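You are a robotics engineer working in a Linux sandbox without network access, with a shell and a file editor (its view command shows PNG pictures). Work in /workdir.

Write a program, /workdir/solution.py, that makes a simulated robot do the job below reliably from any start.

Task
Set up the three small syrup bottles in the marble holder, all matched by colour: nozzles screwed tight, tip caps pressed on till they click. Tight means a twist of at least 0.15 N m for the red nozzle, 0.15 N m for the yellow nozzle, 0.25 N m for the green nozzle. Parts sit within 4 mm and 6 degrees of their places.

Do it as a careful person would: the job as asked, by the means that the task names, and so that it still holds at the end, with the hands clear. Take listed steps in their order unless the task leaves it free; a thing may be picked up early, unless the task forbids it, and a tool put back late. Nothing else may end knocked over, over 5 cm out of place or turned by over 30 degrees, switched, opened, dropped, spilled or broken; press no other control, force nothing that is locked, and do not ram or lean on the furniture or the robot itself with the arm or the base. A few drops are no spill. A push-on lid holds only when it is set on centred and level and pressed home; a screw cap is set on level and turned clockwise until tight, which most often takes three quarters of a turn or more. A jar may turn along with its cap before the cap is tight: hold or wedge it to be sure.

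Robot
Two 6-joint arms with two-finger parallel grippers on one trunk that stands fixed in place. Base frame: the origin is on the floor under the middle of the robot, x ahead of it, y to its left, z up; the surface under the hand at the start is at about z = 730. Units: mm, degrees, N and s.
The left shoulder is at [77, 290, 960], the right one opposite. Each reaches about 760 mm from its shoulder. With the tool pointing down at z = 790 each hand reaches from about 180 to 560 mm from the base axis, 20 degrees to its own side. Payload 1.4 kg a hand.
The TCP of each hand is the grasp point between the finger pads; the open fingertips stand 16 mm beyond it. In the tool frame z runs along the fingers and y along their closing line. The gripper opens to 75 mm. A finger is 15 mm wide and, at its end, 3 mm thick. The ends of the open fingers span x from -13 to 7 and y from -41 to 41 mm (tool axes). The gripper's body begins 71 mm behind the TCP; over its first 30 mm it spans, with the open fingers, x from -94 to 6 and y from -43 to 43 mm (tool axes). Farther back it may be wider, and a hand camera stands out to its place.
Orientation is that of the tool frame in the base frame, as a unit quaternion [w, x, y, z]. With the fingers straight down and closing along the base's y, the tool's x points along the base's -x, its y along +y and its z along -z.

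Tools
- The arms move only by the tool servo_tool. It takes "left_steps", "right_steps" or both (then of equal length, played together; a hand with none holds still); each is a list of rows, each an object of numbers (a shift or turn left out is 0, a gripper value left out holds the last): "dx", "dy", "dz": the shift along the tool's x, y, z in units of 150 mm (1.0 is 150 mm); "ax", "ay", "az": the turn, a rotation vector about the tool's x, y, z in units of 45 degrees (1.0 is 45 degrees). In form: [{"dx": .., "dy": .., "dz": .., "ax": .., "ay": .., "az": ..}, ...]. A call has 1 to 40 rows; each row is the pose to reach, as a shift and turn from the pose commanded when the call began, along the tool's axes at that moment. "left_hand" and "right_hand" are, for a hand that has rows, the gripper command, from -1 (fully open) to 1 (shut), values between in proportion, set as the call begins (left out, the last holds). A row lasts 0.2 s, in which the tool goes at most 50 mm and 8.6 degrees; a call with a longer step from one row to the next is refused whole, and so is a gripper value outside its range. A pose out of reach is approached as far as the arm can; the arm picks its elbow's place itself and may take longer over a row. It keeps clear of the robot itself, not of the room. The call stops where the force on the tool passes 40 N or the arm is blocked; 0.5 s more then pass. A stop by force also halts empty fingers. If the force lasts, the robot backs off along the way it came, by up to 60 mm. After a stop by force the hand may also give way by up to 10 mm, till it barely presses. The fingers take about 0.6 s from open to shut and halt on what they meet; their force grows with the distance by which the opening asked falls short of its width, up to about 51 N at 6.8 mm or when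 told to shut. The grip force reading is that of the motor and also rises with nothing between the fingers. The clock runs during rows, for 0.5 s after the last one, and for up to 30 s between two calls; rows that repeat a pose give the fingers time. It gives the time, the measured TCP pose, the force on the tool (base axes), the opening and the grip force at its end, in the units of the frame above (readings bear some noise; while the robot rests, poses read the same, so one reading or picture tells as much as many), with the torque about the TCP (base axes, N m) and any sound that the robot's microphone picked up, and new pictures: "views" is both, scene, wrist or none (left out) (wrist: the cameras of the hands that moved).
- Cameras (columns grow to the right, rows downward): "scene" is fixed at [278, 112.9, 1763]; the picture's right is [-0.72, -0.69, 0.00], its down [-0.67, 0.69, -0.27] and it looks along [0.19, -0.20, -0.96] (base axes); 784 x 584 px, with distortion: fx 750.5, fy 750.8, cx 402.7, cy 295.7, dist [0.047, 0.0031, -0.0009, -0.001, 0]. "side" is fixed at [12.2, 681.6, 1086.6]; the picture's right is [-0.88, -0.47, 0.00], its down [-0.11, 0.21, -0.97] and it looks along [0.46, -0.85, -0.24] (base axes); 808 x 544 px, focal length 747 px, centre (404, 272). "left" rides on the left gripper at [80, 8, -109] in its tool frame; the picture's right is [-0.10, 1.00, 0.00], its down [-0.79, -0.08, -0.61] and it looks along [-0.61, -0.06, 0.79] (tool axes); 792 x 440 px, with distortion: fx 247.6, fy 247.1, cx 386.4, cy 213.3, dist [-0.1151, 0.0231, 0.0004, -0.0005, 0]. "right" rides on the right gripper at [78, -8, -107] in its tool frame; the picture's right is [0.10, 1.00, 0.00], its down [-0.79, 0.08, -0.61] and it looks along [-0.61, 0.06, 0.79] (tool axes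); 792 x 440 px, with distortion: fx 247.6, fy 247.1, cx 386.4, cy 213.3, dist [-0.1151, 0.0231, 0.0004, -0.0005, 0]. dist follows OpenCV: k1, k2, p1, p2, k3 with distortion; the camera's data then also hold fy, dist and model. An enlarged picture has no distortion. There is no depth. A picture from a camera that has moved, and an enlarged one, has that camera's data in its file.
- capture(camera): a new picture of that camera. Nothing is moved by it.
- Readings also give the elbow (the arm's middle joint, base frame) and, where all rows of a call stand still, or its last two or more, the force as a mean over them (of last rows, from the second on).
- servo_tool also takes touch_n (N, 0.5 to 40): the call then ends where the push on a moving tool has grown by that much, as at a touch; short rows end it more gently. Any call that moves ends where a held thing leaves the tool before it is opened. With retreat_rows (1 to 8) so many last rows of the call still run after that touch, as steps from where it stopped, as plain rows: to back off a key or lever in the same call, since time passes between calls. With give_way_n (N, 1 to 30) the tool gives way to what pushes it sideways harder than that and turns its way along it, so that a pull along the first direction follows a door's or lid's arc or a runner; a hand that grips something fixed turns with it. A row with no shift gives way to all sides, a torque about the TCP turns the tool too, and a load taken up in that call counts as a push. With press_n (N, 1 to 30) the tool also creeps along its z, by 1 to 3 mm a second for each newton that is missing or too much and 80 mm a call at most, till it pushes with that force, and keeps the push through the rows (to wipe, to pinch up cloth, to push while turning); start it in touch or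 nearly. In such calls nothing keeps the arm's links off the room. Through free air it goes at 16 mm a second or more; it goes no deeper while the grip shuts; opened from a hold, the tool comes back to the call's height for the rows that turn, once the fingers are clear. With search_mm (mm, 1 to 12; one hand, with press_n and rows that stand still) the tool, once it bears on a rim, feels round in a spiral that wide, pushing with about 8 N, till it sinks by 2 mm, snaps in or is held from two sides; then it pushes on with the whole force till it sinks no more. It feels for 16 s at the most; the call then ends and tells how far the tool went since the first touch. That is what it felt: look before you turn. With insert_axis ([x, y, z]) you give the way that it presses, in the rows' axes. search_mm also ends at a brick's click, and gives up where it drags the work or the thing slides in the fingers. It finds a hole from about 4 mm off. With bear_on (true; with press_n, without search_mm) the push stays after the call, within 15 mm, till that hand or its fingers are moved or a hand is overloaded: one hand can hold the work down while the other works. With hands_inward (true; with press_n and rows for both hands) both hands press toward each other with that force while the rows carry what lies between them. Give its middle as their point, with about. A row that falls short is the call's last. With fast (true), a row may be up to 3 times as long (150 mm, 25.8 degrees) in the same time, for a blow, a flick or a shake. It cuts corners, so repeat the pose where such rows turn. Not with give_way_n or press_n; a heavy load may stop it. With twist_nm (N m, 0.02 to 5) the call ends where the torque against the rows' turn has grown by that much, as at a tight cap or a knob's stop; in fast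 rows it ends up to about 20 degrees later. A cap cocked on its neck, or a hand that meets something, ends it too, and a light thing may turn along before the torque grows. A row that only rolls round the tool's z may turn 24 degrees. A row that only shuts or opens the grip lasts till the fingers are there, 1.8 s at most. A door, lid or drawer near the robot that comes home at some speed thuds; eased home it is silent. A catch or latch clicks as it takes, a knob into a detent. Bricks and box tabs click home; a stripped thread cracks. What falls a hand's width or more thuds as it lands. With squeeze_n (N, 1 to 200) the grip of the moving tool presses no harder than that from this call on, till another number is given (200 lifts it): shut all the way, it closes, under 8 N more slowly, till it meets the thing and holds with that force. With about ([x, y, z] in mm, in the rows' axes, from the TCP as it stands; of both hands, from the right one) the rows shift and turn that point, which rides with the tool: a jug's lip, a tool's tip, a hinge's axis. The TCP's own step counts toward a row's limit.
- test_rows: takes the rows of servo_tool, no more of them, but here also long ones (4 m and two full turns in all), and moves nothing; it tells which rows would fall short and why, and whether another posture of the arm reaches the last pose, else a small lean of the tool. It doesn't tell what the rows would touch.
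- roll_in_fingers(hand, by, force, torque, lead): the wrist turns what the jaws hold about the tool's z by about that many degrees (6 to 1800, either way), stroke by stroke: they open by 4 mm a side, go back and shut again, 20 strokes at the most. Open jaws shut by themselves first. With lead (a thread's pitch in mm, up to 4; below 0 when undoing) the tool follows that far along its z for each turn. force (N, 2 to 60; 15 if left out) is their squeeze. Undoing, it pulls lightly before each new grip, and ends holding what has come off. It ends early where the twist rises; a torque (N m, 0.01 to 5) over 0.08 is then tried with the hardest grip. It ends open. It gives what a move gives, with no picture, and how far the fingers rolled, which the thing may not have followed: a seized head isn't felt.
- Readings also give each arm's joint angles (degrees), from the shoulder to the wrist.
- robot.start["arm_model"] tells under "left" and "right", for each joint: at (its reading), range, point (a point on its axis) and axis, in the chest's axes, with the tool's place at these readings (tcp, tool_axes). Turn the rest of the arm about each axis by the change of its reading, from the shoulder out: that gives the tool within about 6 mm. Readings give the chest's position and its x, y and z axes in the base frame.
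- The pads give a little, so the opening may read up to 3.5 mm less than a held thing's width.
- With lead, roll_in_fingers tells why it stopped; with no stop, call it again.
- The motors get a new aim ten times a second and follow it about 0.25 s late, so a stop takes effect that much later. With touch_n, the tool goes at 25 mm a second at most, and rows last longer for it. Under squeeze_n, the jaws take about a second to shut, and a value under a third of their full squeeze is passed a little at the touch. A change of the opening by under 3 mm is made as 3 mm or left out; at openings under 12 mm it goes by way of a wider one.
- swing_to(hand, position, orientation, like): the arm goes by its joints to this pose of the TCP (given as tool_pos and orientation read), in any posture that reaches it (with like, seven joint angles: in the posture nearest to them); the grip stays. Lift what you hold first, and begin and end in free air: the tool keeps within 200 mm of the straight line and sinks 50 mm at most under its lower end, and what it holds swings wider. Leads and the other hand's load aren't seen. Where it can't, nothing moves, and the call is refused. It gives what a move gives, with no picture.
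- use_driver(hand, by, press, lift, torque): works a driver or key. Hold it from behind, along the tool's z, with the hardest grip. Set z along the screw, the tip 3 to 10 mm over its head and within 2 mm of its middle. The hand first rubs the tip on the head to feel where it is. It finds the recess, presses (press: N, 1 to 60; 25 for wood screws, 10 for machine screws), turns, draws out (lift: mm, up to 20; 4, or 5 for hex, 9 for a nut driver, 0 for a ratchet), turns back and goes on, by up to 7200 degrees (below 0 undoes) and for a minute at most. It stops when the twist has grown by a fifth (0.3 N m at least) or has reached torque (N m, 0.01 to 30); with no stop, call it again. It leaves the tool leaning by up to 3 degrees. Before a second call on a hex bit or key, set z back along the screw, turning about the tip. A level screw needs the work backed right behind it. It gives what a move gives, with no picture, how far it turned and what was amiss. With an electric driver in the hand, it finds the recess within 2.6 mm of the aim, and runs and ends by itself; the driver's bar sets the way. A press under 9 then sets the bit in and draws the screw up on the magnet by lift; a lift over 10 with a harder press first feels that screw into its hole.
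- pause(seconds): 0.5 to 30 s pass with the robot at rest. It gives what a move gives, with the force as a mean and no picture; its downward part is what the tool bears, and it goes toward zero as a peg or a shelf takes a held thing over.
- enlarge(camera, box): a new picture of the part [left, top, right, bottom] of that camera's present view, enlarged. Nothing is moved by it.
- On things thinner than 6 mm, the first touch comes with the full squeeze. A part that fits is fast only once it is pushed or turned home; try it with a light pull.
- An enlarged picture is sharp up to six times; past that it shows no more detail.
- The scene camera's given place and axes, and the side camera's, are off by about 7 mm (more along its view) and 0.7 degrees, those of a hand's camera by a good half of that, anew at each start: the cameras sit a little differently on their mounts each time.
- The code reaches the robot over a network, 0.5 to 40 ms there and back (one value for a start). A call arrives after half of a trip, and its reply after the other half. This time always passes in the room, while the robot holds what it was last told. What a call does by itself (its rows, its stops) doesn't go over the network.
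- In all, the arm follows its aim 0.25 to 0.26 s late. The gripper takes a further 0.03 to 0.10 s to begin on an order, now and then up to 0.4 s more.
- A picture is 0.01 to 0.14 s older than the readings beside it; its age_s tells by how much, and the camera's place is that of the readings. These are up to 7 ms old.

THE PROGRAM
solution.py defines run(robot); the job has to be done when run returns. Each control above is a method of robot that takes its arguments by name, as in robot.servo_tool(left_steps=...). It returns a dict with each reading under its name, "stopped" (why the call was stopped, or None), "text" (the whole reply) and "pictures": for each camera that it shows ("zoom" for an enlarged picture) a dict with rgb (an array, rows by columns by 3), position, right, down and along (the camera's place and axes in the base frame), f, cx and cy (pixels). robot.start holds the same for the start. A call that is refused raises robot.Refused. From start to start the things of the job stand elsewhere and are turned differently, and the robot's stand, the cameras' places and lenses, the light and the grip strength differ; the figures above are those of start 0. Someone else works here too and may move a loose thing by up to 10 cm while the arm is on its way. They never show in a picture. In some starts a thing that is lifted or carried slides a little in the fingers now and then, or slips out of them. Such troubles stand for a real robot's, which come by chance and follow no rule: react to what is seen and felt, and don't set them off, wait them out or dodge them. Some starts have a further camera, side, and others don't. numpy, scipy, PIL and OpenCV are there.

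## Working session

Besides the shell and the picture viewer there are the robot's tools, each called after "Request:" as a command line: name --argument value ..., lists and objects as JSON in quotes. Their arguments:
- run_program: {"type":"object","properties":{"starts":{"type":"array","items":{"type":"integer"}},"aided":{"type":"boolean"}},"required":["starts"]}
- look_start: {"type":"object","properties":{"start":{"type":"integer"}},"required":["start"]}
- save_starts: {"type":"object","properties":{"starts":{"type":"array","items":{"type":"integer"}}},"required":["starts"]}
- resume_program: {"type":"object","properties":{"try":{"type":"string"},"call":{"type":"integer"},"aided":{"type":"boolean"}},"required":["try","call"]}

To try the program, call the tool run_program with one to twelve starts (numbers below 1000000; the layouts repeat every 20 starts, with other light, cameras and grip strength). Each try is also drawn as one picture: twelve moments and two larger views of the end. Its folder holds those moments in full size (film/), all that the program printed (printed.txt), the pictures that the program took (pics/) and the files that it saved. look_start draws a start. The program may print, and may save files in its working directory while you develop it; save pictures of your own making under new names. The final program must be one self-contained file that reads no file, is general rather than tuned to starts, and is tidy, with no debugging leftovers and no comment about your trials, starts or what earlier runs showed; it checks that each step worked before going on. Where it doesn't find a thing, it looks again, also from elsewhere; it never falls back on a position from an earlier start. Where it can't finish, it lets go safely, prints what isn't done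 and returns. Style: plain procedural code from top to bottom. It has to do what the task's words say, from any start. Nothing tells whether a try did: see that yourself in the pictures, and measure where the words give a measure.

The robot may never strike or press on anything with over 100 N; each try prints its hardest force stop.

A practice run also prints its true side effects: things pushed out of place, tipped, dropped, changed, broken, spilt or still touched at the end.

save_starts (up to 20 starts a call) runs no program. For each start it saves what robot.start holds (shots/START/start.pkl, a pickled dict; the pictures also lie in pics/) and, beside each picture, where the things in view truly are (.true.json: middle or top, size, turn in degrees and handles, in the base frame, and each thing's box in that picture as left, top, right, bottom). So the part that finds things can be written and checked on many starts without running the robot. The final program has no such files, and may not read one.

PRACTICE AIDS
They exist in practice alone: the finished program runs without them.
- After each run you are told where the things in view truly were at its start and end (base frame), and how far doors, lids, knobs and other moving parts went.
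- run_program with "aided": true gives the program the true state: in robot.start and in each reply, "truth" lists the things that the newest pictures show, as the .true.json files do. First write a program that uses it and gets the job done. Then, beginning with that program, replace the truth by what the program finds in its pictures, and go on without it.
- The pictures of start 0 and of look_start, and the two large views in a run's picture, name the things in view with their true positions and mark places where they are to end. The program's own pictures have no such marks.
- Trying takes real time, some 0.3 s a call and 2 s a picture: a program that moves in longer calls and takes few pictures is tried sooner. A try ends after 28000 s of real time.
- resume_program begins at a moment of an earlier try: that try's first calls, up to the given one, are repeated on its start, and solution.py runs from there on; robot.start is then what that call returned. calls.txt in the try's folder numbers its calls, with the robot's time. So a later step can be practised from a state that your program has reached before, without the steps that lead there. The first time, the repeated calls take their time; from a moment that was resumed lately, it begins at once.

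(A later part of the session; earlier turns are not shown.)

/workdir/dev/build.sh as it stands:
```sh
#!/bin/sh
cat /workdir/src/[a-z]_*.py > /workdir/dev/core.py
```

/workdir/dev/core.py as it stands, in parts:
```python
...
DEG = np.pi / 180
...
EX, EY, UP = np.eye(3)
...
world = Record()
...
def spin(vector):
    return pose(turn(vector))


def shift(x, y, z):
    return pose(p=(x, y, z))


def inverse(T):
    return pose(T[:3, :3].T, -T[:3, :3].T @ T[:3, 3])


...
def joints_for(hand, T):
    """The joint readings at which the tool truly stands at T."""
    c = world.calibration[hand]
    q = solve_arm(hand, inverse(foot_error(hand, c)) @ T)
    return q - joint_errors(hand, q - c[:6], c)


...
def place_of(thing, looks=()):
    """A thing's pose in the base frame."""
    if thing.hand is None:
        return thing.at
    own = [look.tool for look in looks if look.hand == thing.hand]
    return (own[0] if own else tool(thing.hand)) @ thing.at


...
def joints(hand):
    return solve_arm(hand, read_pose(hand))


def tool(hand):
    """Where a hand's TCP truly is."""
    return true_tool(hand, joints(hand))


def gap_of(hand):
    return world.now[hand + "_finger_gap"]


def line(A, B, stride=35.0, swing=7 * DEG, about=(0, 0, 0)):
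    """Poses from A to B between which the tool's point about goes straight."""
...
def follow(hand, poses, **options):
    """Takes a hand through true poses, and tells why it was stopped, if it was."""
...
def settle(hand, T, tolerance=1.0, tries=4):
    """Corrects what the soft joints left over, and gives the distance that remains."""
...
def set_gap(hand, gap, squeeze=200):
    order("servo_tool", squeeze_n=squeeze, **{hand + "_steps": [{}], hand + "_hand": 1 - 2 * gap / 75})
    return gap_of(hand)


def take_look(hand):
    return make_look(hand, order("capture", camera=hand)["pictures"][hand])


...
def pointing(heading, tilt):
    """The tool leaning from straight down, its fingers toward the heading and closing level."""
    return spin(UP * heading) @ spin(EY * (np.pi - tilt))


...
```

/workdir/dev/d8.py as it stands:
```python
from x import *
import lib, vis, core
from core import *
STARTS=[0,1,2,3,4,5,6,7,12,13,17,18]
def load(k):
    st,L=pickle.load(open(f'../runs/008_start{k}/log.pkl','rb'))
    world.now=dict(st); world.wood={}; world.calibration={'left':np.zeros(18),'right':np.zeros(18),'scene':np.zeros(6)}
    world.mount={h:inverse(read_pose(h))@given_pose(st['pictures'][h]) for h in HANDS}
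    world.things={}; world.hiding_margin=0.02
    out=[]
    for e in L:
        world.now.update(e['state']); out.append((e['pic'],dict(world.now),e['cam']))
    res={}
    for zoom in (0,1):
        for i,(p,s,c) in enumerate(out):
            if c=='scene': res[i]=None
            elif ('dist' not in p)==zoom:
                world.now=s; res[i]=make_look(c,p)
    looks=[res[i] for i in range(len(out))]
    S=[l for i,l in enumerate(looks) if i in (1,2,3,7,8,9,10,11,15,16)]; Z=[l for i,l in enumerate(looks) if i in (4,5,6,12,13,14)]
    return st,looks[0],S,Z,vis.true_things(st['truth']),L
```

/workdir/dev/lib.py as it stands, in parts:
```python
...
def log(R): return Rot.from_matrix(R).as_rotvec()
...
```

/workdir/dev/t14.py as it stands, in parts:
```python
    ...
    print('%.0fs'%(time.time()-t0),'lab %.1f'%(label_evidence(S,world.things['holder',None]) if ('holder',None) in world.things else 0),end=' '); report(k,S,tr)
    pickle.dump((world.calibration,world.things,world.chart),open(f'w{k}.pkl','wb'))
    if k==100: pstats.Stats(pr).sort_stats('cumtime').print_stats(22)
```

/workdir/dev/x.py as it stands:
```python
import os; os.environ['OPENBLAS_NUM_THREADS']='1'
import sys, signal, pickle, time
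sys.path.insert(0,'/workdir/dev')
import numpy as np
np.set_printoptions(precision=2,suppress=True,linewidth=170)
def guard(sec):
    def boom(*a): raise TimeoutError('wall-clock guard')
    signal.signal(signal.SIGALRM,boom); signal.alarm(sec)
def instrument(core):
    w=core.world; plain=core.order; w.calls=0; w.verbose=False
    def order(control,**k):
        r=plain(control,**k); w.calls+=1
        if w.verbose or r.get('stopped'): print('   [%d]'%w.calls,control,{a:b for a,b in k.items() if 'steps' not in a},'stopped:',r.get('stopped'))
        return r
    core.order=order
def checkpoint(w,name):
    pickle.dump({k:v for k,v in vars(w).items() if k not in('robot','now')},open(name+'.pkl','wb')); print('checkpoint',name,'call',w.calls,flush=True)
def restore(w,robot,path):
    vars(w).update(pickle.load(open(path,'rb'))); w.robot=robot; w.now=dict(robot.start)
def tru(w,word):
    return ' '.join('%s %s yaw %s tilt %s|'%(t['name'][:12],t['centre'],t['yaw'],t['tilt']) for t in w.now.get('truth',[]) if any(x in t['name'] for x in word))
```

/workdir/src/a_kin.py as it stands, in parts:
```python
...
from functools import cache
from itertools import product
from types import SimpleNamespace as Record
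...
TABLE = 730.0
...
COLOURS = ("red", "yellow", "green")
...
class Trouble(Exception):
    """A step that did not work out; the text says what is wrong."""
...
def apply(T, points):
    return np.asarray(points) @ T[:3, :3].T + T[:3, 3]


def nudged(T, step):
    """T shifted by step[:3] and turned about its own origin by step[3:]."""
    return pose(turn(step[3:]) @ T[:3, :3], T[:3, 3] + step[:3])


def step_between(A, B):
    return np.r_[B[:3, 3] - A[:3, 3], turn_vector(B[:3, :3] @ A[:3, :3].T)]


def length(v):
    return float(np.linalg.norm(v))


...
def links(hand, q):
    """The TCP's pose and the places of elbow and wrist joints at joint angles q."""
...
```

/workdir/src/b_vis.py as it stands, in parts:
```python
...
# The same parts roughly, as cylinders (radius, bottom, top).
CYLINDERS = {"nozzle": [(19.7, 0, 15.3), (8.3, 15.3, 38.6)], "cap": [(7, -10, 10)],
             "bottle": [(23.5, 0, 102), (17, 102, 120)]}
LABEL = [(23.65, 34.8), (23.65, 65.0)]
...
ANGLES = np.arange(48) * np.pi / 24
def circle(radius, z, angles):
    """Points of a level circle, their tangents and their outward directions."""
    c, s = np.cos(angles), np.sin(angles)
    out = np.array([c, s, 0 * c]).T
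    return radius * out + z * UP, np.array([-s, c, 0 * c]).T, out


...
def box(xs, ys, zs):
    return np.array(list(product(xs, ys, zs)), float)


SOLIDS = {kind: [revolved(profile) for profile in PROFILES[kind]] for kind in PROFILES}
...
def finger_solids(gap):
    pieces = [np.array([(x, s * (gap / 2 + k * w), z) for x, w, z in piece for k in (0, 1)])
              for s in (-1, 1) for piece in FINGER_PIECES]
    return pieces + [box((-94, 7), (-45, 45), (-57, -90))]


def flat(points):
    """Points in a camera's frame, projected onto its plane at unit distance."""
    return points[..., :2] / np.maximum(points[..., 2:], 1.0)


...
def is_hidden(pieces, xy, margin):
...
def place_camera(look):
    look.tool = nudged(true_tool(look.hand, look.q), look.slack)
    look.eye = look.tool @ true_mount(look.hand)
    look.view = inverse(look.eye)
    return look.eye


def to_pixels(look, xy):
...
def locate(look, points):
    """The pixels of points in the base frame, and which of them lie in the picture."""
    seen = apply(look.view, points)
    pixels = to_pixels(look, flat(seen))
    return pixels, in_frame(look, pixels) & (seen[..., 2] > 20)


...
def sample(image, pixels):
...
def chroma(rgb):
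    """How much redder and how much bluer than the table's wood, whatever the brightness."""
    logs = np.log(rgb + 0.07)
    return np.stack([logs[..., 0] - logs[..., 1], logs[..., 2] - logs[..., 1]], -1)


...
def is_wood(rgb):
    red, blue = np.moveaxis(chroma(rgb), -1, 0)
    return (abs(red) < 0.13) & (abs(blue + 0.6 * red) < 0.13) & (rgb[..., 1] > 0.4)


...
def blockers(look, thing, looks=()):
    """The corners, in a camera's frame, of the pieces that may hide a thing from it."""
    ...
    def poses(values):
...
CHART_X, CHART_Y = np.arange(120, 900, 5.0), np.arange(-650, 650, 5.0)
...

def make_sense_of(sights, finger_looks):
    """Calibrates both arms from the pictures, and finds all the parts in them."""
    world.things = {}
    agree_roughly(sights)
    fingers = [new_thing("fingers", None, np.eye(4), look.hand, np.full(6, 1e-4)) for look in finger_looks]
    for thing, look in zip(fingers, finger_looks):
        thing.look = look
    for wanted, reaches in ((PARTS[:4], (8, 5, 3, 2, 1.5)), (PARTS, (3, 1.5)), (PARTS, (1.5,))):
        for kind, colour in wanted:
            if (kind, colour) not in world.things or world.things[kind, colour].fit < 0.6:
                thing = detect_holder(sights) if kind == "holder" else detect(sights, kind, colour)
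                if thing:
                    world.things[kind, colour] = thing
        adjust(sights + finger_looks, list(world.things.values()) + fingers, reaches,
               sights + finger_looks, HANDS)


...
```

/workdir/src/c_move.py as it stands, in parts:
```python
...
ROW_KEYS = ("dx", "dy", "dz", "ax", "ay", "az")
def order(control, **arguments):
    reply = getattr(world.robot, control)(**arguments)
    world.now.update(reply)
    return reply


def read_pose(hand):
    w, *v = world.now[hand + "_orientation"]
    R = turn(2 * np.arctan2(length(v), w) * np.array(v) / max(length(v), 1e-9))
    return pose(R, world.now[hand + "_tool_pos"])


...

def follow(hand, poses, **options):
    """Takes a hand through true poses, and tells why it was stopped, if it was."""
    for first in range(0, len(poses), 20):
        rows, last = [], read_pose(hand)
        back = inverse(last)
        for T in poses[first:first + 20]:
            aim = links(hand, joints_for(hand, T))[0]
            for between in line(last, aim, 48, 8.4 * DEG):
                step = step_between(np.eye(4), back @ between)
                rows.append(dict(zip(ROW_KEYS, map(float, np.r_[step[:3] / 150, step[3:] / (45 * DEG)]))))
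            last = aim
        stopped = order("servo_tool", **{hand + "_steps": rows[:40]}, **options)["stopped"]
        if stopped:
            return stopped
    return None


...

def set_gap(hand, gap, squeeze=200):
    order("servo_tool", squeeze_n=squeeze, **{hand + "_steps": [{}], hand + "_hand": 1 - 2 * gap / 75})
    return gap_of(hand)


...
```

```bash
cd /workdir; cat runs/009_start0/printed.txt | cut -c1-260
```

```text
checkpoint c0 call 40
above [ 330.04 -199.56  751.13] F [ 0.7 -0.8 -0.6] M [0.   0.01 0.02] gap 0.0 37.1
down [ 330.54 -199.67  750.85] F [ 0.3 -0.1 -0.2] M [0.03 0.04 0.01] gap 0.0 36.4
down [ 330.73 -199.17  750.65] F [-0.3 -0.5  1.3] M [-0.01  0.01  0.02] gap 0.0 36.5
down [ 331.54 -198.98  748.77] F [0.4 0.  1.2] M [-0.01  0.04 -0.02] gap 0.0 36.8
down [ 331.55 -199.09  746.46] F [-1.2 -1.   0.7] M [ 0.    0.03 -0.02] gap 0.0 36.6
down [ 332.35 -199.01  744.8 ] F [ 0.7 -0.4 -0.7] M [0.   0.   0.01] gap 0.0 36.4
down [ 332.55 -198.91  744.3 ] F [0.  0.1 2. ] M [ 0.04 -0.01 -0.01] gap 0.0 37.0
down [ 332.45 -199.21  744.2 ] F [-0.7  0.   3. ] M [-0.01  0.02  0.01] gap 0.0 36.5
down [ 332.56 -199.32  744.21] F [-1.2  0.   4.7] M [ 0.02 -0.01  0.  ] gap 0.0 37.3
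down [ 332.56 -199.32  744.11] F [-0.8 -0.9  5.6] M [ 0.02  0.01 -0.02] gap 0.0 36.1
up [ 332.58 -199.3   774.31] F [ 1.   0.8 -2.5] M [ 0.03 -0.01  0.  ] gap 0.0 36.1
above [319.62  40.09 751.38] F [ 0.2  0.  -0.1] M [ 0.02 -0.01  0.01] gap 0.0 36.0
down [320.52  40.58 750.79] F [0.1 0.1 0.5] M [-0.01  0.01 -0.01] gap 0.0 35.5
down [320.25  40.7  748.92] F [-0.2  0.5  0.5] M [0.   0.03 0.04] gap 0.0 35.2
down [320.46  40.23 747.42] F [ 1.  -1.1  0.2] M [0.04 0.02 0.  ] gap 0.0 35.5
down [319.89  40.18 745.12] F [ 2.  -2.2 -0.7] M [ 0.02 -0.01  0.01] gap 0.0 35.3
down [320.41  40.38 743.84] F [ 0.8 -0.4  0.3] M [0.03 0.   0.02] gap 0.0 35.2
down [320.8   40.39 743.24] F [-0.9  1.7  4.3] M [-0.01 -0.03  0.01] gap 0.0 35.8
down [320.51  40.19 743.35] F [-1.5  1.3  3.6] M [ 0.01 -0.02 -0.03] gap 0.0 35.5
down [320.51  40.19 743.25] F [-1.5  1.2  4.5] M [-0.02 -0.02 -0.01] gap 0.0 35.7
down [320.22  39.71 743.24] F [-1.5  1.6  5.1] M [-0.03 -0.04  0.04] gap 0.0 35.1
up [316.85  42.69 768.  ] F [ 0.6  0.7 -2. ] M [-0.01  0.02  0.  ] gap 0.0 35.6
moved [ 0.29 -1.07  0.4 ] 0.9354838709677419
0.9626052062936855
1.8305297234114046
at [ 333.29 -100.2   749.51] F [-4.   4.9  0.3] M [-0.01 -0.02 -0.05] gap 62.2 0.0
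shut [ 333.41 -101.52  750.09] F [-0.7  0.5  0.5] M [ 0.02 -0.06 -0.02] gap 38.1 26.9
t: 141.9
left_tool_pos: [329.9, -108.6, 756.6]
left_orientation: [0.017, 0.442, 0.897, 0.007]
left_wrist_force: [-0.7, 0.5, 0.5]
left_mean force: [-1.0, 1.87, 0.51]
left_ft_torque: [0.02, -0.06, -0.02]
left_finger_gap: 38.1
left_gripper_force: 26.9
left_joint angles: [56.7, 76.7, 0.0, 32.3, 69.8, 91.7, 4.2]
left_elbow: [212.1, 68.0, 1020.9]
right_tool_pos: [282.9, -454.4, 968.4]
right_orientation: [0.023, -0.002, 1.0, -0.014]
right_wrist_force: [0.3, 0.6, -0.9]
right_mean force: [0.13, 0.21, -0.35]
right_ft_torque: [-0.01, 0.03, -0.03]
right_finger_gap: 0.0
right_gripper_force: 36.5
right_join
[[-0.62  0.78  0.    2.93]
 [ 0.78  0.62 -0.    0.18]
 [-0.    0.   -1.   19.61]
 [ 0.    0.    0.    1.  ]]
[[-1.    0.    0.    2.93]
 [ 0.    1.   -0.    0.  ]
 [-0.   -0.   -1.   19.61]
 [ 0.    0.    0.    1.  ]]
moved [ 0.76 -0.15  0.07] 0.6617647058823529 0.8055555555555556 [[-1.   -0.    0.01  1.84]
 [-0.    1.    0.   -0.03]
 [-0.01  0.   -1.   17.43]
 [ 0.    0.    0.    1.  ]]
small tea sy [416.0, 265.0, 790.0] yaw -103.0 tilt 0| yellow nozzl [416.0, 265.0, 884.0] yaw -60.0 tilt 0| [417.18 262.08 864.11] [417.96 262.38 730.67]
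0.5953610889939536
checkpoint c1 call 94
down [417.89 260.19 870.29] F [0.  0.  0.8] M [-0.01  0.06 -0.05] gap 38.1 27.0
[ -0.79  -0.43 122.19] small tea sy [416.0, 265.0, 790.0] yaw -103.0 tilt 0| yellow nozzl [416.0, 266.0, 872.0] yaw -60.0 tilt 0|
down [417.2  260.9  867.39] F [0.9 0.9 2.4] M [-0.05  0.    0.02] gap 38.1 27.2
[ -1.48   0.28 119.3 ] small tea sy [416.0, 265.0, 790.0] yaw -103.0 tilt 0| yellow nozzl [415.0, 266.0, 870.0] yaw -60.0 tilt 0|
down [417.4  261.2  867.27] F [1.7 1.2 3. ] M [-0.11  0.    0.01] gap 38.1 27.1
[ -1.24   0.59 119.18] small tea sy [416.0, 265.0, 790.0] yaw -103.0 tilt 0| yellow nozzl [415.0, 266.0, 869.0] yaw -60.0 tilt 0|
down [417.8  261.98 867.37] F [ 2.7 -0.2  5.4] M [-0.1   0.04  0.04] gap 38.1 27.0
[ -0.8    1.34 119.28] small tea sy [416.0, 265.0, 790.0] yaw -103.0 tilt 0| yellow nozzl [415.0, 266.0, 869.0] yaw -60.0 tilt 0|
down [417.99 261.3  867.26] F [ 2.1 -0.7  5.6] M [-0.15  0.   -0.03] gap 38.1 27.4
[ -0.59   0.7  119.16] small tea sy [416.0, 265.0, 790.0] yaw -103.0 tilt 0| yellow nozzl [415.0, 266.0, 869.0] yaw -60.0 tilt 0|
down [418.29 260.91 866.96] F [ 0.5 -0.1  7.9] M [-0.17 -0.02 -0.04] gap 38.1 27.0
[ -0.27   0.29 118.86] small tea sy [416.0, 265.0, 790.0] yaw -103.0 tilt 0| yellow nozzl [416.0, 266.0, 869.0] yaw -60.0 tilt 0|
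down [418.49 261.11 866.86] F [ 1.1 -1.5  9.1] M [-0.15 -0.01 -0.05] gap 38.1 27.2
[ -0.06   0.49 118.76] small tea sy [416.0, 265.0, 790.0] yaw -103.0 tilt 0| yellow nozzl [416.0, 266.0, 869.0] yaw -60.0 tilt 0|
down [418.59 261.4  866.66] F [1.5 0.  9.9] M [-0.22  0.01 -0.05] gap 38.1 27.5
[  0.06   0.76 118.56] small tea sy [416.0, 265.0, 790.0] yaw -103.0 tilt 0| yellow nozzl [416.0, 266.0, 869.0] yaw -60.0 tilt 0|
small tea sy [416.0, 265.0, 790.0] yaw -103.0 tilt 0| yellow nozzl [416.0, 266.0, 869.0] yaw -60.0 tilt 0|
turn [416.53 262.59 858.26] F [-1.2 -1.4  9.3] M [-0.05  0.33  0.08] gap 38.1 26.4
-84.79159844009835 small tea sy [415.0, 266.0, 790.0] yaw -103.0 tilt 0| yellow nozzl [415.0, 266.0, 861.0] yaw -89.0 tilt 1|
turn [416.03 262.67 857.6 ] F [ 0.9 -1.6 10.8] M [0.01 0.42 0.05] gap 38.1 26.8
-115.2276908285919 small tea sy [416.0, 266.0, 790.0] yaw -103.0 tilt 0| yellow nozzl [416.0, 266.0, 861.0] yaw -119.0 tilt 0|
turn [415.83 262.3  857.45] F [-3.6 -1.1  8.5] M [0.   0.26 0.03] gap 38.1 27.1
-116.84814811535718 small tea sy [416.0, 266.0, 790.0] yaw -103.0 tilt 0| yellow nozzl [416.0, 266.0, 861.0] yaw -121.0 tilt 0|
turn [416.03 262.79 857.46] F [-3.1  0.2  9.5] M [0.06 0.26 0.03] gap 38.1 27.0
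-116.94080502015363 small tea sy [416.0, 266.0, 790.0] yaw -103.0 tilt 0| yellow nozzl [416.0, 266.0, 861.0] yaw -121.0 tilt 0|
turn [416.14 262.79 857.46] F [-2.3 -0.6  9.2] M [0.09 0.27 0.05] gap 38.1 26.6
-116.94498554271439 small tea sy [416.0, 266.0, 790.0] yaw -103.0 tilt 0| yellow nozzl [416.0, 266.0, 861.0] yaw -121.0 tilt 0|
t: 164.7
left_tool_pos: [417.1, 262.6, 863.6]
left_orientation: [-0.015, 0.909, 0.416, 0.032]
left_wrist_force: [-2.3, -0.6, 9.2]
left_ft_torque: [0.09, 0.27, 0.05]
left_finger_gap: 38.1
left_gripper_force: 26.6
left_joint angles: [14.0, 17.9, 0.0, 111.9, 48.3, 93.7, -116.9]
left_elbow: [157.9, 276.1, 1211.0]
left hand out of reach, approached as far as the arm can: row 1 (row 1: joint 6 at its end (1 is at the shoulder); short by 0.0 mm and 6.0 degrees)
right_tool_pos: [282.9, -454.5, 968.7]
right_orientation: [0.023, -0.002, 1.0, -0.014]
right_wrist_force: [-0.2, -1.0, -0.3]
right_ft_torque: [-0.02, 0.02, 0.0]
right_finger_gap: 0.0
right_gripper_force: 36.9
right_joint angles: [-30.0, 5.1, 0.0, 101.4, 70.4, 90.1, -30.3]
right_elbow: [98.0, -321.9, 1222.9]
left joints allow a turn about the tool's z of: [0.0, -240.0]
chest position: [0.0, -0.1, 960.1]
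chest axes: [[1.0, 0.0, 0.0002], [0
checkpoint c2 call 108
```

```bash
cd /workdir
cat > solution.py <<'E'
import sys; sys.path.insert(0,'/workdir/dev')
from x import *
import core; instrument(core)
from core import *
def show(h,tag=''):
    T=tool(h); F=np.array(world.now[h+'_wrist_force']); M=np.array(world.now[h+'_ft_torque']); j7=(M+np.cross(T[:3,0]*.044,F))@T[:3,2]
    t={x['name']:x for x in world.now['truth']}; b=t.get('small tea syrup bottle'); n=t.get('yellow nozzle')
    print(tag,'q7 %.0f'%(joints(h)[5]/DEG),T[:3,3].round(1),'F',F,'Mz %.2f j7 %.2f'%(M[2],j7),'gap',gap_of(h),*['%s %s y%d t%d'%(c,x['centre'],x['yaw'],x['tilt']) for c,x in (('B',b),('N',n)) if x],flush=True)
def run(robot):
    guard(900); restore(world,robot,'/workdir/runs/009_start0/c2.pkl')
    h='left'; N=world.things['nozzle','yellow']; B=world.things['bottle','yellow']
    print(place_of(N)[:3,3]-B.at[:3,3])
    for stroke in range(3):
        top=place_of(N)[2,3]; set_gap(h,54); show(h,'open')
        G=lambda a: shift(B.at[0,3],B.at[1,3],top+15)@pointing(a,0)@shift(-1,0,0)
        a=min(np.arange(-180,180,5)*DEG,key=lambda a:abs(joints_for(h,G(a))[5]-100*DEG))
        T=tool(h); a0=np.arctan2(-T[1,0],-T[0,0]); a=a0+(a-a0)%(2*np.pi)
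        settle(h,G(a0),1.5); show(h,'back0')
        follow(h,[G(x) for x in np.linspace(a0,a,30)[1:]]); settle(h,G(a)); show(h,'back')
        set_gap(h,0,200); show(h,'shut'); N.at=inverse(tool(h))@shift(B.at[0,3],B.at[1,3],top)
        for i in range(7):
            s=follow(h,line(tool(h),tool(h)@N.at@spin(-UP*29*DEG)@inverse(N.at),about=N.at[:3,3]),press_n=(12,12,28)[stroke]); show(h,'turn')
        checkpoint(world,'s%d'%stroke)
    set_gap(h,54); show(h,'open'); take_look(h)
E
```

```text
(no output)
```

Request:
resume_program --try "009_start0" --call 108 --aided true

```text
start 0: the program ran to its end; ended at 237 s after 48 calls; force stops 1, the hardest at 40 N; side effects: none; picture: runs/010_start0/film.png
truly, at the start (base frame, mm): syrup holder middle [516.0, 60.0, 748.0], turned 32.0 degrees; small hibiscus syrup bottle middle [348.0, 172.0, 790.0], turned -35.0 degrees; small tea syrup bottle middle [416.0, 265.0, 790.0], turned -103.0 degrees; small mint syrup bottle middle [537.0, 222.0, 790.0], turned -72.0 degrees; red nozzle middle [576.0, -260.0, 749.0], turned -46.0 degrees; red tip cap middle [484.0, -183.0, 737.0], turned -21.0 degrees; yellow nozzle middle [331.0, -96.0, 749.0], turned -42.0 degrees; yellow tip cap middle [565.0, -159.0, 737.0], turned -176.0 degrees; green nozzle middle [398.0, -132.0, 749.0], turned 95.0 degrees; green tip cap middle [457.0, -78.0, 737.0], turned 5.0 degrees; infuser basket middle [324.0, -485.0, 757.0], turned -90.0 degrees; little teapot middle [367.0, -580.0, 771.0], turned 0.0 degrees; little cup middle [377.0, -405.0, 755.0], turned -90.0 degrees; little teapot lid middle [427.0, -485.0, 746.0], turned -90.0 degrees; timer pillar middle [384.0, 385.0, 787.0], turned -90.0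 degrees; thumb nut middle [312.0, 395.0, 738.0], turned -90.0 degrees
truly, at the end (base frame, mm): syrup holder middle [516.0, 60.0, 748.0], turned 32.0 degrees; small hibiscus syrup bottle middle [348.0, 172.0, 790.0], turned -35.0 degrees; small tea syrup bottle middle [424.0, 261.0, 790.0], turned 122.0 degrees; small mint syrup bottle middle [537.0, 222.0, 790.0], turned -72.0 degrees; red nozzle middle [576.0, -260.0, 749.0], turned -46.0 degrees; red tip cap middle [484.0, -183.0, 737.0], turned -21.0 degrees; yellow nozzle middle [424.0, 261.0, 857.0], turned -9.0 degrees; yellow tip cap middle [565.0, -159.0, 737.0], turned -176.0 degrees; green nozzle middle [398.0, -132.0, 749.0], turned 95.0 degrees; green tip cap middle [457.0, -78.0, 737.0], turned 5.0 degrees; timer pillar middle [384.0, 385.0, 787.0], turned -90.0 degrees; peg board middle [384.0, 420.0, 747.0], turned -90.0 degrees; thumb nut middle [312.0, 395.0, 738.0], turned -90.0 degrees; infuser basket middle [324.0, -485.0, 757.0], turned -90.0 degrees; little cup middle [377.0, -405.0, 755.0], turned -90.0 degrees; little teapot middle [367.0, -580.0, 771.0], turned 0.0 degrees
1] Mz 0.06 j7 -0.14 gap 37.9 B [415.0, 264.0, 790.0] y-127 t1 N [415.0, 265.0, 859.0] y-78 t1
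turn q7 -34 [418.  261.8 849.3] F [-0.4 -2.4 15.2] Mz 0.04 j7 -0.12 gap 37.9 B [415.0, 263.0, 790.0] y-127 t0 N [415.0, 264.0, 858.0] y-107 t0
turn q7 -60 [417.9 261.  849. ] F [-2.2 -0.6 13. ] Mz 0.05 j7 -0.14 gap 37.9 B [415.0, 263.0, 790.0] y-127 t0 N [415.0, 263.0, 858.0] y-136 t0
turn q7 -89 [418.5 261.3 848.6] F [-1.1 -1.5 15.5] Mz 0.03 j7 -0.06 gap 37.9 B [417.0, 264.0, 790.0] y-132 t0 N [417.0, 264.0, 858.0] y-166 t0
checkpoint s1 call 139
open q7 -89 [422.6 261.5 829.1] F [ 0.5 -1.3  1.2] Mz 0.05 j7 -0.02 gap 53.9 B [418.0, 264.0, 790.0] y-132 t0 N [418.0, 264.0, 858.0] y-166 t0
back0 q7 -89 [417.8 261.1 849.4] F [ 1.4 -0.6  0.6] Mz 0.00 j7 0.07 gap 53.9 B [418.0, 264.0, 790.0] y-132 t0 N [418.0, 264.0, 858.0] y-166 t0
back q7 99 [418.1 263.4 848.8] F [2.6 0.6 0.2] Mz -0.04 j7 -0.08 gap 53.9 B [418.0, 264.0, 790.0] y-132 t0 N [418.0, 264.0, 858.0] y-166 t0
shut q7 99 [416.9 264.  848.7] F [ 0.9 -0.3 -0.6] Mz -0.02 j7 -0.02 gap 37.7 B [416.0, 265.0, 790.0] y-132 t1 N [416.0, 265.0, 858.0] y-166 t1
turn q7 70 [416.8 263.4 846.8] F [-1.6  0.9 14.5] Mz 0.05 j7 0.01 gap 37.7 B [416.0, 263.0, 791.0] y-143 t2 N [414.0, 265.0, 858.0] y166 t2
turn q7 43 [418.3 264.6 845.9] F [-3.1  1.5 22.8] Mz 0.11 j7 -0.00 gap 37.7 B [416.0, 264.0, 791.0] y-143 t2 N [415.0, 266.0, 858.0] y137 t2
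turn q7 17 [419.1 263.2 845.1] F [-2.   0.4 24.5] Mz 0.03 j7 -0.03 gap 37.7 B [416.0, 264.0, 791.0] y-143 t2 N [415.0, 266.0, 858.0] y109 t2
turn q7 -8 [418.7 262.2 844.5] F [-1.3 -1.9 25.6] Mz 0.17 j7 -0.29 gap 37.7 B [414.0, 263.0, 790.0] y-153 t1 N [414.0, 264.0, 857.0] y81 t1
turn q7 -33 [418.3 265.3 844.1] F [-0.5 -1.1 29.4] Mz 0.16 j7 -0.21 gap 37.7 B [415.0, 269.0, 790.0] y179 t0 N [414.0, 269.0, 857.0] y52 t0
turn q7 -60 [422.8 261.2 843.4] F [-2.1 -2.3 30. ] Mz 0.16 j7 -0.27 gap 37.7 B [421.0, 265.0, 790.0] y151 t1 N [420.0, 265.0, 857.0] y22 t1
turn q7 -88 [423.4 258.9 841.5] F [-3.1 -3.1 30.2] Mz 0.18 j7 -0.26 gap 37.9 B [424.0, 261.0, 790.0] y125 t1 N [423.0, 262.0, 857.0] y-7 t1
checkpoint s2 call 154
   [155] servo_tool {'squeeze_n': 200, 'left_hand': -0.43999999999999995} stopped: stopped in row 1 (left hand): the force on the tool passed its limit at 40 N (the readings are from after the stop); the commanded pose is now the measured one
open q7 -90 [423.8 269.2 811. ] F [0.8 0.3 0.1] Mz -0.01 j7 0.04 gap 53.9 B [424.0, 261.0, 790.0] y122 t0 N [424.0, 261.0, 857.0] y-9 t0
```

```bash
cd /workdir; cat runs/010_start0/printed.txt | cut -c1-200
```

```text
[ -0.39   2.14 109.31]
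open q7 -117 [415.4 263.1 858. ] F [ 0.6 -0.7 -0.6] Mz 0.03 j7 0.01 gap 54.1 B [415.0, 267.0, 790.0] y-103 t0 N [415.0, 267.0, 861.0] y-121 t0
back0 q7 -118 [417.4 262.5 855.1] F [ 0.3  0.3 -0.6] Mz -0.01 j7 0.01 gap 54.1 B [415.0, 267.0, 790.0] y-103 t0 N [415.0, 267.0, 861.0] y-121 t0
back q7 99 [417.5 263.5 855.1] F [ 1.9  0.1 -0.6] Mz -0.03 j7 -0.05 gap 54.1 B [415.0, 267.0, 790.0] y-103 t0 N [415.0, 267.0, 861.0] y-121 t0
shut q7 99 [417.  264.2 854.6] F [1.4 0.4 0.7] Mz 0.01 j7 -0.07 gap 37.9 B [415.0, 267.0, 790.0] y-103 t0 N [416.0, 267.0, 861.0] y-121 t0
turn q7 70 [417.8 263.  853.2] F [-3.1 -0.2  8.8] Mz 0.02 j7 0.10 gap 37.9 B [417.0, 266.0, 790.0] y-116 t1 N [416.0, 266.0, 861.0] y-149 t1
turn q7 43 [418.  263.3 852.8] F [-2.8  1.  11.4] Mz 0.06 j7 0.05 gap 37.9 B [417.0, 266.0, 790.0] y-116 t1 N [416.0, 266.0, 861.0] y-178 t1
turn q7 17 [418.2 262.9 852.7] F [-1.8 -0.4 11.4] Mz 0.02 j7 -0.03 gap 37.9 B [417.0, 265.0, 790.0] y-116 t1 N [416.0, 266.0, 861.0] y153 t1
turn q7 -8 [418.2 262.3 852.6] F [-0.9 -0.3 12.5] Mz 0.07 j7 -0.09 gap 37.9 B [417.0, 265.0, 790.0] y-117 t0 N [416.0, 265.0, 860.0] y124 t0
turn q7 -34 [418.3 262.1 852.4] F [ 0.1 -0.7 14.7] Mz 0.05 j7 -0.07 gap 37.9 B [417.0, 265.0, 790.0] y-117 t0 N [416.0, 265.0, 860.0] y95 t0
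turn q7 -61 [417.6 262.4 852. ] F [-2.1  0.  14.9] Mz 0.04 j7 -0.12 gap 37.9 B [416.0, 265.0, 790.0] y-117 t1 N [416.0, 265.0, 860.0] y66 t1
turn q7 -89 [417.5 262.2 851.7] F [-0.5 -1.3 15.3] Mz 0.06 j7 -0.06 gap 37.9 B [416.0, 264.0, 790.0] y-117 t1 N [415.0, 264.0, 860.0] y37 t1
checkpoint s0 call 124
open q7 -89 [421.3 261.5 830.6] F [ 1.2 -1.6  0.5] Mz 0.04 j7 0.03 gap 53.9 B [417.0, 265.0, 790.0] y-117 t0 N [417.0, 265.0, 859.0] y37 t0
back0 q7 -89 [417.1 260.8 851.2] F [0.8 0.7 0.7] Mz -0.05 j7 0.08 gap 53.9 B [417.0, 265.0, 790.0] y-117 t0 N [417.0, 265.0, 859.0] y37 t0
back q7 99 [417.5 263.9 852.3] F [ 1.6 -0.9 -0.8] Mz -0.02 j7 -0.04 gap 53.9 B [417.0, 265.0, 790.0] y-117 t0 N [417.0, 265.0, 859.0] y37 t0
shut q7 99 [416.2 263.9 851.7] F [ 0.2 -0.8  0. ] Mz -0.01 j7 0.01 gap 37.9 B [415.0, 265.0, 790.0] y-117 t0 N [415.0, 265.0, 860.0] y37 t0
turn q7 70 [416.  264.5 850.5] F [-1.4 -0.4  9.5] Mz 0.08 j7 -0.03 gap 37.9 B [415.0, 264.0, 790.0] y-126 t1 N [414.0, 265.0, 860.0] y8 t1
turn q7 43 [416.8 264.1 850.4] F [ 2.7 -0.3 12.5] Mz 0.07 j7 -0.17 gap 37.9 B [415.0, 264.0, 790.0] y-126 t1 N [414.0, 266.0, 859.0] y-20 t2
turn q7 17 [417.3 263.8 850. ] F [-2.7  0.1 11.7] Mz 0.08 j7 -0.06 gap 37.9 B [415.0, 264.0, 790.0] y-126 t1 N [414.0, 266.0, 859.0] y-49 t2
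turn q7 -8 [418.  262.8 849.8] F [-0.8 -1.5 12.1] Mz 0.06 j7 -0.14 gap 37.9 B [415.0, 264.0, 790.0] y-127 t1 N [415.0, 265.0, 859.0] y-78 t1
turn q7 -34 [418.  261.8 849.3] F [-0.4 -2.4 15.2] Mz 0.04 j7 -0.12 gap 37.9 B [415.0, 263.0, 790.0] y-127 t0 N [415.0, 264.0, 858.0] y-107 t0
turn q7 -60 [417.9 261.  849. ] F [-2.2 -0.6 13. ] Mz 0.05 j7 -0.14 gap 37.9 B [415.0, 263.0, 790.0] y-127 t0 N [415.0, 263.0, 858.0] y-136 t0
turn q7 -89 [418.5 261.3 848.6] F [-1.1 -1.5 15.5] Mz 0.03 j7 -0.06 gap 37.9 B [417.0, 264.0, 790.0] y-132 t0 N [417.0, 264.0, 858.0] y-166 t0
checkpoint s1 call 139
open q7 -89 [422.6 261.5 829.1] F [ 0.5 -1.3  1.2] Mz 0.05 j7 -0.02 gap 53.9 B [418.0, 264.0, 790.0] y-132 t0 N [418.0, 264.0, 858.0] y-166 t0
back0 q7 -89 [417.8 261.1 849.4] F [ 1.4 -0.6  0.6] Mz 0.00 j7 0.07 gap 53.9 B [418.0, 264.0, 790.0] y-132 t0 N [418.0, 264.0, 858.0] y-166 t0
back q7 99 [418.1 263.4 848.8] F [2.6 0.6 0.2] Mz -0.04 j7 -0.08 gap 53.9 B [418.0, 264.0, 790.0] y-132 t0 N [418.0, 264.0, 858.0] y-166 t0
shut q7 99 [416.9 264.  848.7] F [ 0.9 -0.3 -0.6] Mz -0.02 j7 -0.02 gap 37.7 B [416.0, 265.0, 790.0] y-132 t1 N [416.0, 265.0, 858.0] y-166 t1
turn q7 70 [416.8 263.4 846.8] F [-1.6  0.9 14.5] Mz 0.05 j7 0.01 gap 37.7 B [416.0, 263.0, 791.0] y-143 t2 N [414.0, 265.0, 858.0] y166 t2
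turn q7 43 [418.3 264.6 845.9] F [-3.1  1.5 22.8] Mz 0.11 j7 -0.00 gap 37.7 B [416.0, 264.0, 791.0] y-143 t2 N [415.0, 266.0, 858.0] y137 t2
turn q7 17 [419.1 263.2 845.1] F [-2.   0.4 24.5] Mz 0.03 j7 -0.03 gap 37.7 B [416.0, 264.0, 791.0] y-143 t2 N [415.0, 266.0, 858.0] y109 t2
turn q7 -8 [418.7 262.2 844.5] F [-1.3 -1.9 25.6] Mz 0.17 j7 -0.29 gap 37.7 B [414.0, 263.0, 790.0] y-153 t1 N [414.0, 264.0, 857.0] y81 t1
turn q7 -33 [418.3 265.3 844.1] F [-0.5 -1.1 29.4] Mz 0.16 j7 -0.21 gap 37.7 B [415.0, 269.0, 790.0] y179 t0 N [414.0, 269.0, 857.0] y52 t0
turn q7 -60 [422.8 261.2 843.4] F [-2.1 -2.3 30. ] Mz 0.16 j7 -0.27 gap 37.7 B [421.0, 265.0, 790.0] y151 t1 N [420.0, 265.0, 857.0] y22 t1
turn q7 -88 [423.4 258.9 841.5] F [-3.1 -3.1 30.2] Mz 0.18 j7 -0.26 gap 37.9 B [424.0, 261.0, 790.0] y125 t1 N [423.0, 262.0, 857.0] y-7 t1
checkpoint s2 call 154
   [155] servo_tool {'squeeze_n': 200, 'left_hand': -0.43999999999999995} stopped: stopped in row 1 (left hand): the force on the tool passed its limit at 40 N (the readings are from after the stop); 
open q7 -90 [423.8 269.2 811. ] F [0.8 0.3 0.1] Mz -0.01 j7 0.04 gap 53.9 B [424.0, 261.0, 790.0] y122 t0 N [424.0, 261.0, 857.0] y-9 t0
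```

```bash
cd /workdir
python - <<'E'
s=open('src/c_move.py').read()
a=s.index('def follow'); b=s.index('def set_gap')
s=s[:a]+'''def send(hand, aims, **options):
    """Commands these poses, as the motors read them, and tells why the hand was stopped, if it was."""
    rows = []
    for aim in aims:
        rows += line(rows[-1] if rows else world.aim[hand], aim, 48, 8.4 * DEG)
    while rows:
        back = inverse(world.aim[hand])
        steps = [step_between(np.eye(4), back @ row) for row in rows[:40]]
        steps = list(takewhile(lambda step: length(step[3:]) < 160 * DEG, steps))
        listed = [dict(zip(ROW_KEYS, map(float, np.r_[step[:3] / 150, step[3:] / (45 * DEG)]))) for step in steps]
        stopped = order("servo_tool", **{hand + "_steps": listed}, **options)["stopped"]
        world.aim[hand], rows = read_pose(hand) if stopped else rows[len(steps) - 1], rows[len(steps):]
        if stopped:
            return stopped
    return None


def bear(hand, poses, **options):
    """Takes a hand through true poses, keeping up whatever push it already exerts."""
    lead = step_between(read_pose(hand), world.aim[hand])
    return send(hand, [nudged(links(hand, joints_for(hand, T))[0], lead) for T in poses], **options)


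def follow(hand, poses, **options):
    """Takes a hand that presses on nothing through true poses."""
    world.aim[hand] = read_pose(hand)
    return bear(hand, poses, **options)


def relax(hand):
    """Takes back the push of a hand, which would otherwise dart ahead when it lets go."""
    send(hand, [read_pose(hand)])


def move(hand, T, stride=20):
    if follow(hand, line(tool(hand), T, stride)):
        raise Trouble(f"the {hand} hand was stopped: {world.now['stopped']}")


def settle(hand, T, tolerance=1.0, tries=4):
    """Moves to T, corrects what the soft joints leave over, and gives the distance that remains."""
    for attempt in range(tries + 1):
        error = step_between(tool(hand), T)
        if attempt == tries or length(error[:3]) < tolerance and length(error[3:]) < 0.8 * DEG:
            return length(error[:3])
        move(hand, T)


'''+s[b:]
open('src/c_move.py','w').write(s)
s=open('src/a_kin.py').read()
s=s.replace("from itertools import product","from itertools import product, takewhile")
open('src/a_kin.py','w').write(s)
s=open('src/b_vis.py').read()
s=s.replace('''CYLINDERS = {"nozzle": [(19.7, 0, 15.3), (8.3, 15.3, 38.6)], "cap": [(7, -10, 10)],
             "bottle": [(23.5, 0, 102), (17, 102, 120)]}''','''CYLINDERS = {"nozzle": [(19.7, 0, 15.3), (8.0, 15.3, 25.6), (3.3, 25.6, 38.6)], "cap": [(7, -10, 10)],
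             "bottle": [(23.5, 0, 102), (16, 102, 120)]}''')
s=s.replace('''def make_sense_of(''','''def hole_evidence(looks, cap):
    """Above zero where a cap's hole is at the end that its pose puts it."""
    evidence, T = 0.0, place_of(cap, looks)
    for look, sign in product(looks, (1, -1)):
        eye = apply(inverse(T), look.eye[:3, 3])
        slant = (-sign * eye[2] - 10) / length(eye)
        points = apply(T, np.vstack([circle(r, -10 * sign, ANGLES[::4])[0] for r in (1.8, 5.5)]))
        pixels, shown = locate(look, points)
        shown &= ~is_hidden(blockers(look, cap, looks), flat(apply(look.view, points)), 0.0)
        hole_size = 8 * slant * look.f[0] / length(eye)
        if slant > 0.15 and hole_size > 2 and shown[:12].sum() > 5 and shown[12:].sum() > 3:
            light = np.log(sample(look.rgb, pixels).max(1) + 0.05)
            darker = np.median(light[12:][shown[12:]]) - np.median(light[:12][shown[:12]])
            evidence += sign * min(hole_size / 8, 2) ** 2 * np.clip(darker / 0.12 - 1, -1, 1)
    return evidence


def make_sense_of(''')
open('src/b_vis.py','w').write(s)
E
sh dev/build.sh; cd dev; cat > t20.py <<'E'
from d8 import *
ims=[]
for k in STARTS:
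    st,sc,S,Z,tr,L=load(k); world.calibration,world.things,world.chart=pickle.load(open(f'w{k}.pkl','rb'))
    for l in S+Z: place_camera(l)
    o=[]
    for c in COLOURS:
        t=world.things['cap',c]; s=np.sign(t.at[:3,2]@tr['cap',c][0][:,2]); o.append('%s %.2f zoom %.2f'%(c,s*hole_evidence(S,t),s*hole_evidence([z for z in Z if z.gap>70],t)))
    print(k,o)
    spots=np.stack(np.meshgrid(CHART_X,CHART_Y,TABLE+np.array([0,50,85]),indexing='ij'),-1)
    n=np.zeros(spots.shape[:3]); bad=n.copy()
    for look in S:
        mat=(chroma(look.rgb)[...,0]<-0.18)&(look.rgb[...,1]>0.6); m=np.float32(is_wood(look.rgb)|mat); m=cv2.erode(m,np.ones((3,3)))
        known=np.zeros(m.shape,np.float32)
        for T,sol in [(t.at,SOLIDS[t.kind]) for t in world.things.values()]+[(look.tool,finger_solids(0)+[box((-94,7),(-60,60),(-50,-130))])]:
            for so in sol:
                co=apply(look.view@T,so); xy=np.clip(flat(co),-1.9,1.9)
                if co[:,2].max()>20:
                    ol=cv2.convexHull(np.int32(to_pixels(look,xy))); cv2.polylines(cv2.fillConvexPoly(known,ol,1),[ol],True,1,5)
        for lv in range(3):
            px,ins=locate(look,spots[:,:,lv]); ins&=sample(known,px)<.1; n[:,:,lv]+=ins; bad[:,:,lv]+=ins&(sample(m,px)<.9)
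    sh=(bad+.5)/(n+.5)
    I=np.uint8(255-np.dstack([sh[...,0]>.55,(sh[...,1]>.7)&(sh[...,2]>.7),sh[...,0]>.8])*200); I=cv2.resize(I,None,fx=2,fy=2,interpolation=0)
    for t in world.things.values():
        P=apply(t.at,np.vstack(SOLIDS[t.kind])); cv2.polylines(I,[cv2.convexHull(np.int32(np.c_[(P[:,1]+650)/2.5,(P[:,0]-120)/2.5]))],True,(0,0,0))
    for t in st['truth']:
        if 'pillar' in t['name']: cv2.circle(I,(int((t['centre'][1]+650)/2.5),int((t['centre'][0]-120)/2.5)),7,(0,0,255))
    I=np.ascontiguousarray(I[::-1,::-1]); cv2.putText(I,str(k),(5,25),0,1,(0,0,255),2); I[:2]=0;I[:,:2]=0; ims.append(I)
cv2.imwrite('v.png',np.vstack([np.hstack(ims[i:i+3]) for i in (0,3,6,9)]))
E
timeout 200 python t20.py
```

```text
0 ['red 0.79 zoom -0.00', 'yellow 0.11 zoom 1.22', 'green 0.51 zoom 2.97']
1 ['red 0.58 zoom -0.00', 'yellow 0.38 zoom 0.00', 'green 1.73 zoom 0.00']
2 ['red -0.00 zoom -0.00', 'yellow 0.26 zoom 0.34', 'green 1.05 zoom 1.49']
3 ['red -0.00 zoom 0.21', 'yellow 0.39 zoom 1.34', 'green 0.52 zoom 0.00']
4 ['red -0.42 zoom 1.87', 'yellow 0.14 zoom 0.00', 'green 0.25 zoom -0.31']
5 ['red -0.27 zoom 1.44', 'yellow 0.24 zoom 1.13', 'green -0.14 zoom -0.00']
6 ['red -0.29 zoom 0.80', 'yellow -0.02 zoom 0.00', 'green -0.42 zoom 1.52']
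7 ['red 0.13 zoom 0.09', 'yellow 0.03 zoom 0.00', 'green 0.59 zoom 1.28']
12 ['red 0.56 zoom -0.00', 'yellow 0.22 zoom 1.04', 'green 1.17 zoom 0.91']
13 ['red 0.48 zoom 1.07', 'yellow 0.16 zoom 1.65', 'green -0.05 zoom -0.22']
17 ['red 0.05 zoom 0.49', 'yellow -0.17 zoom -0.61', 'green -0.17 zoom -0.04']
18 ['red 0.57 zoom 1.48', 'yellow 0.04 zoom 2.46', 'green -0.36 zoom 1.53']
```

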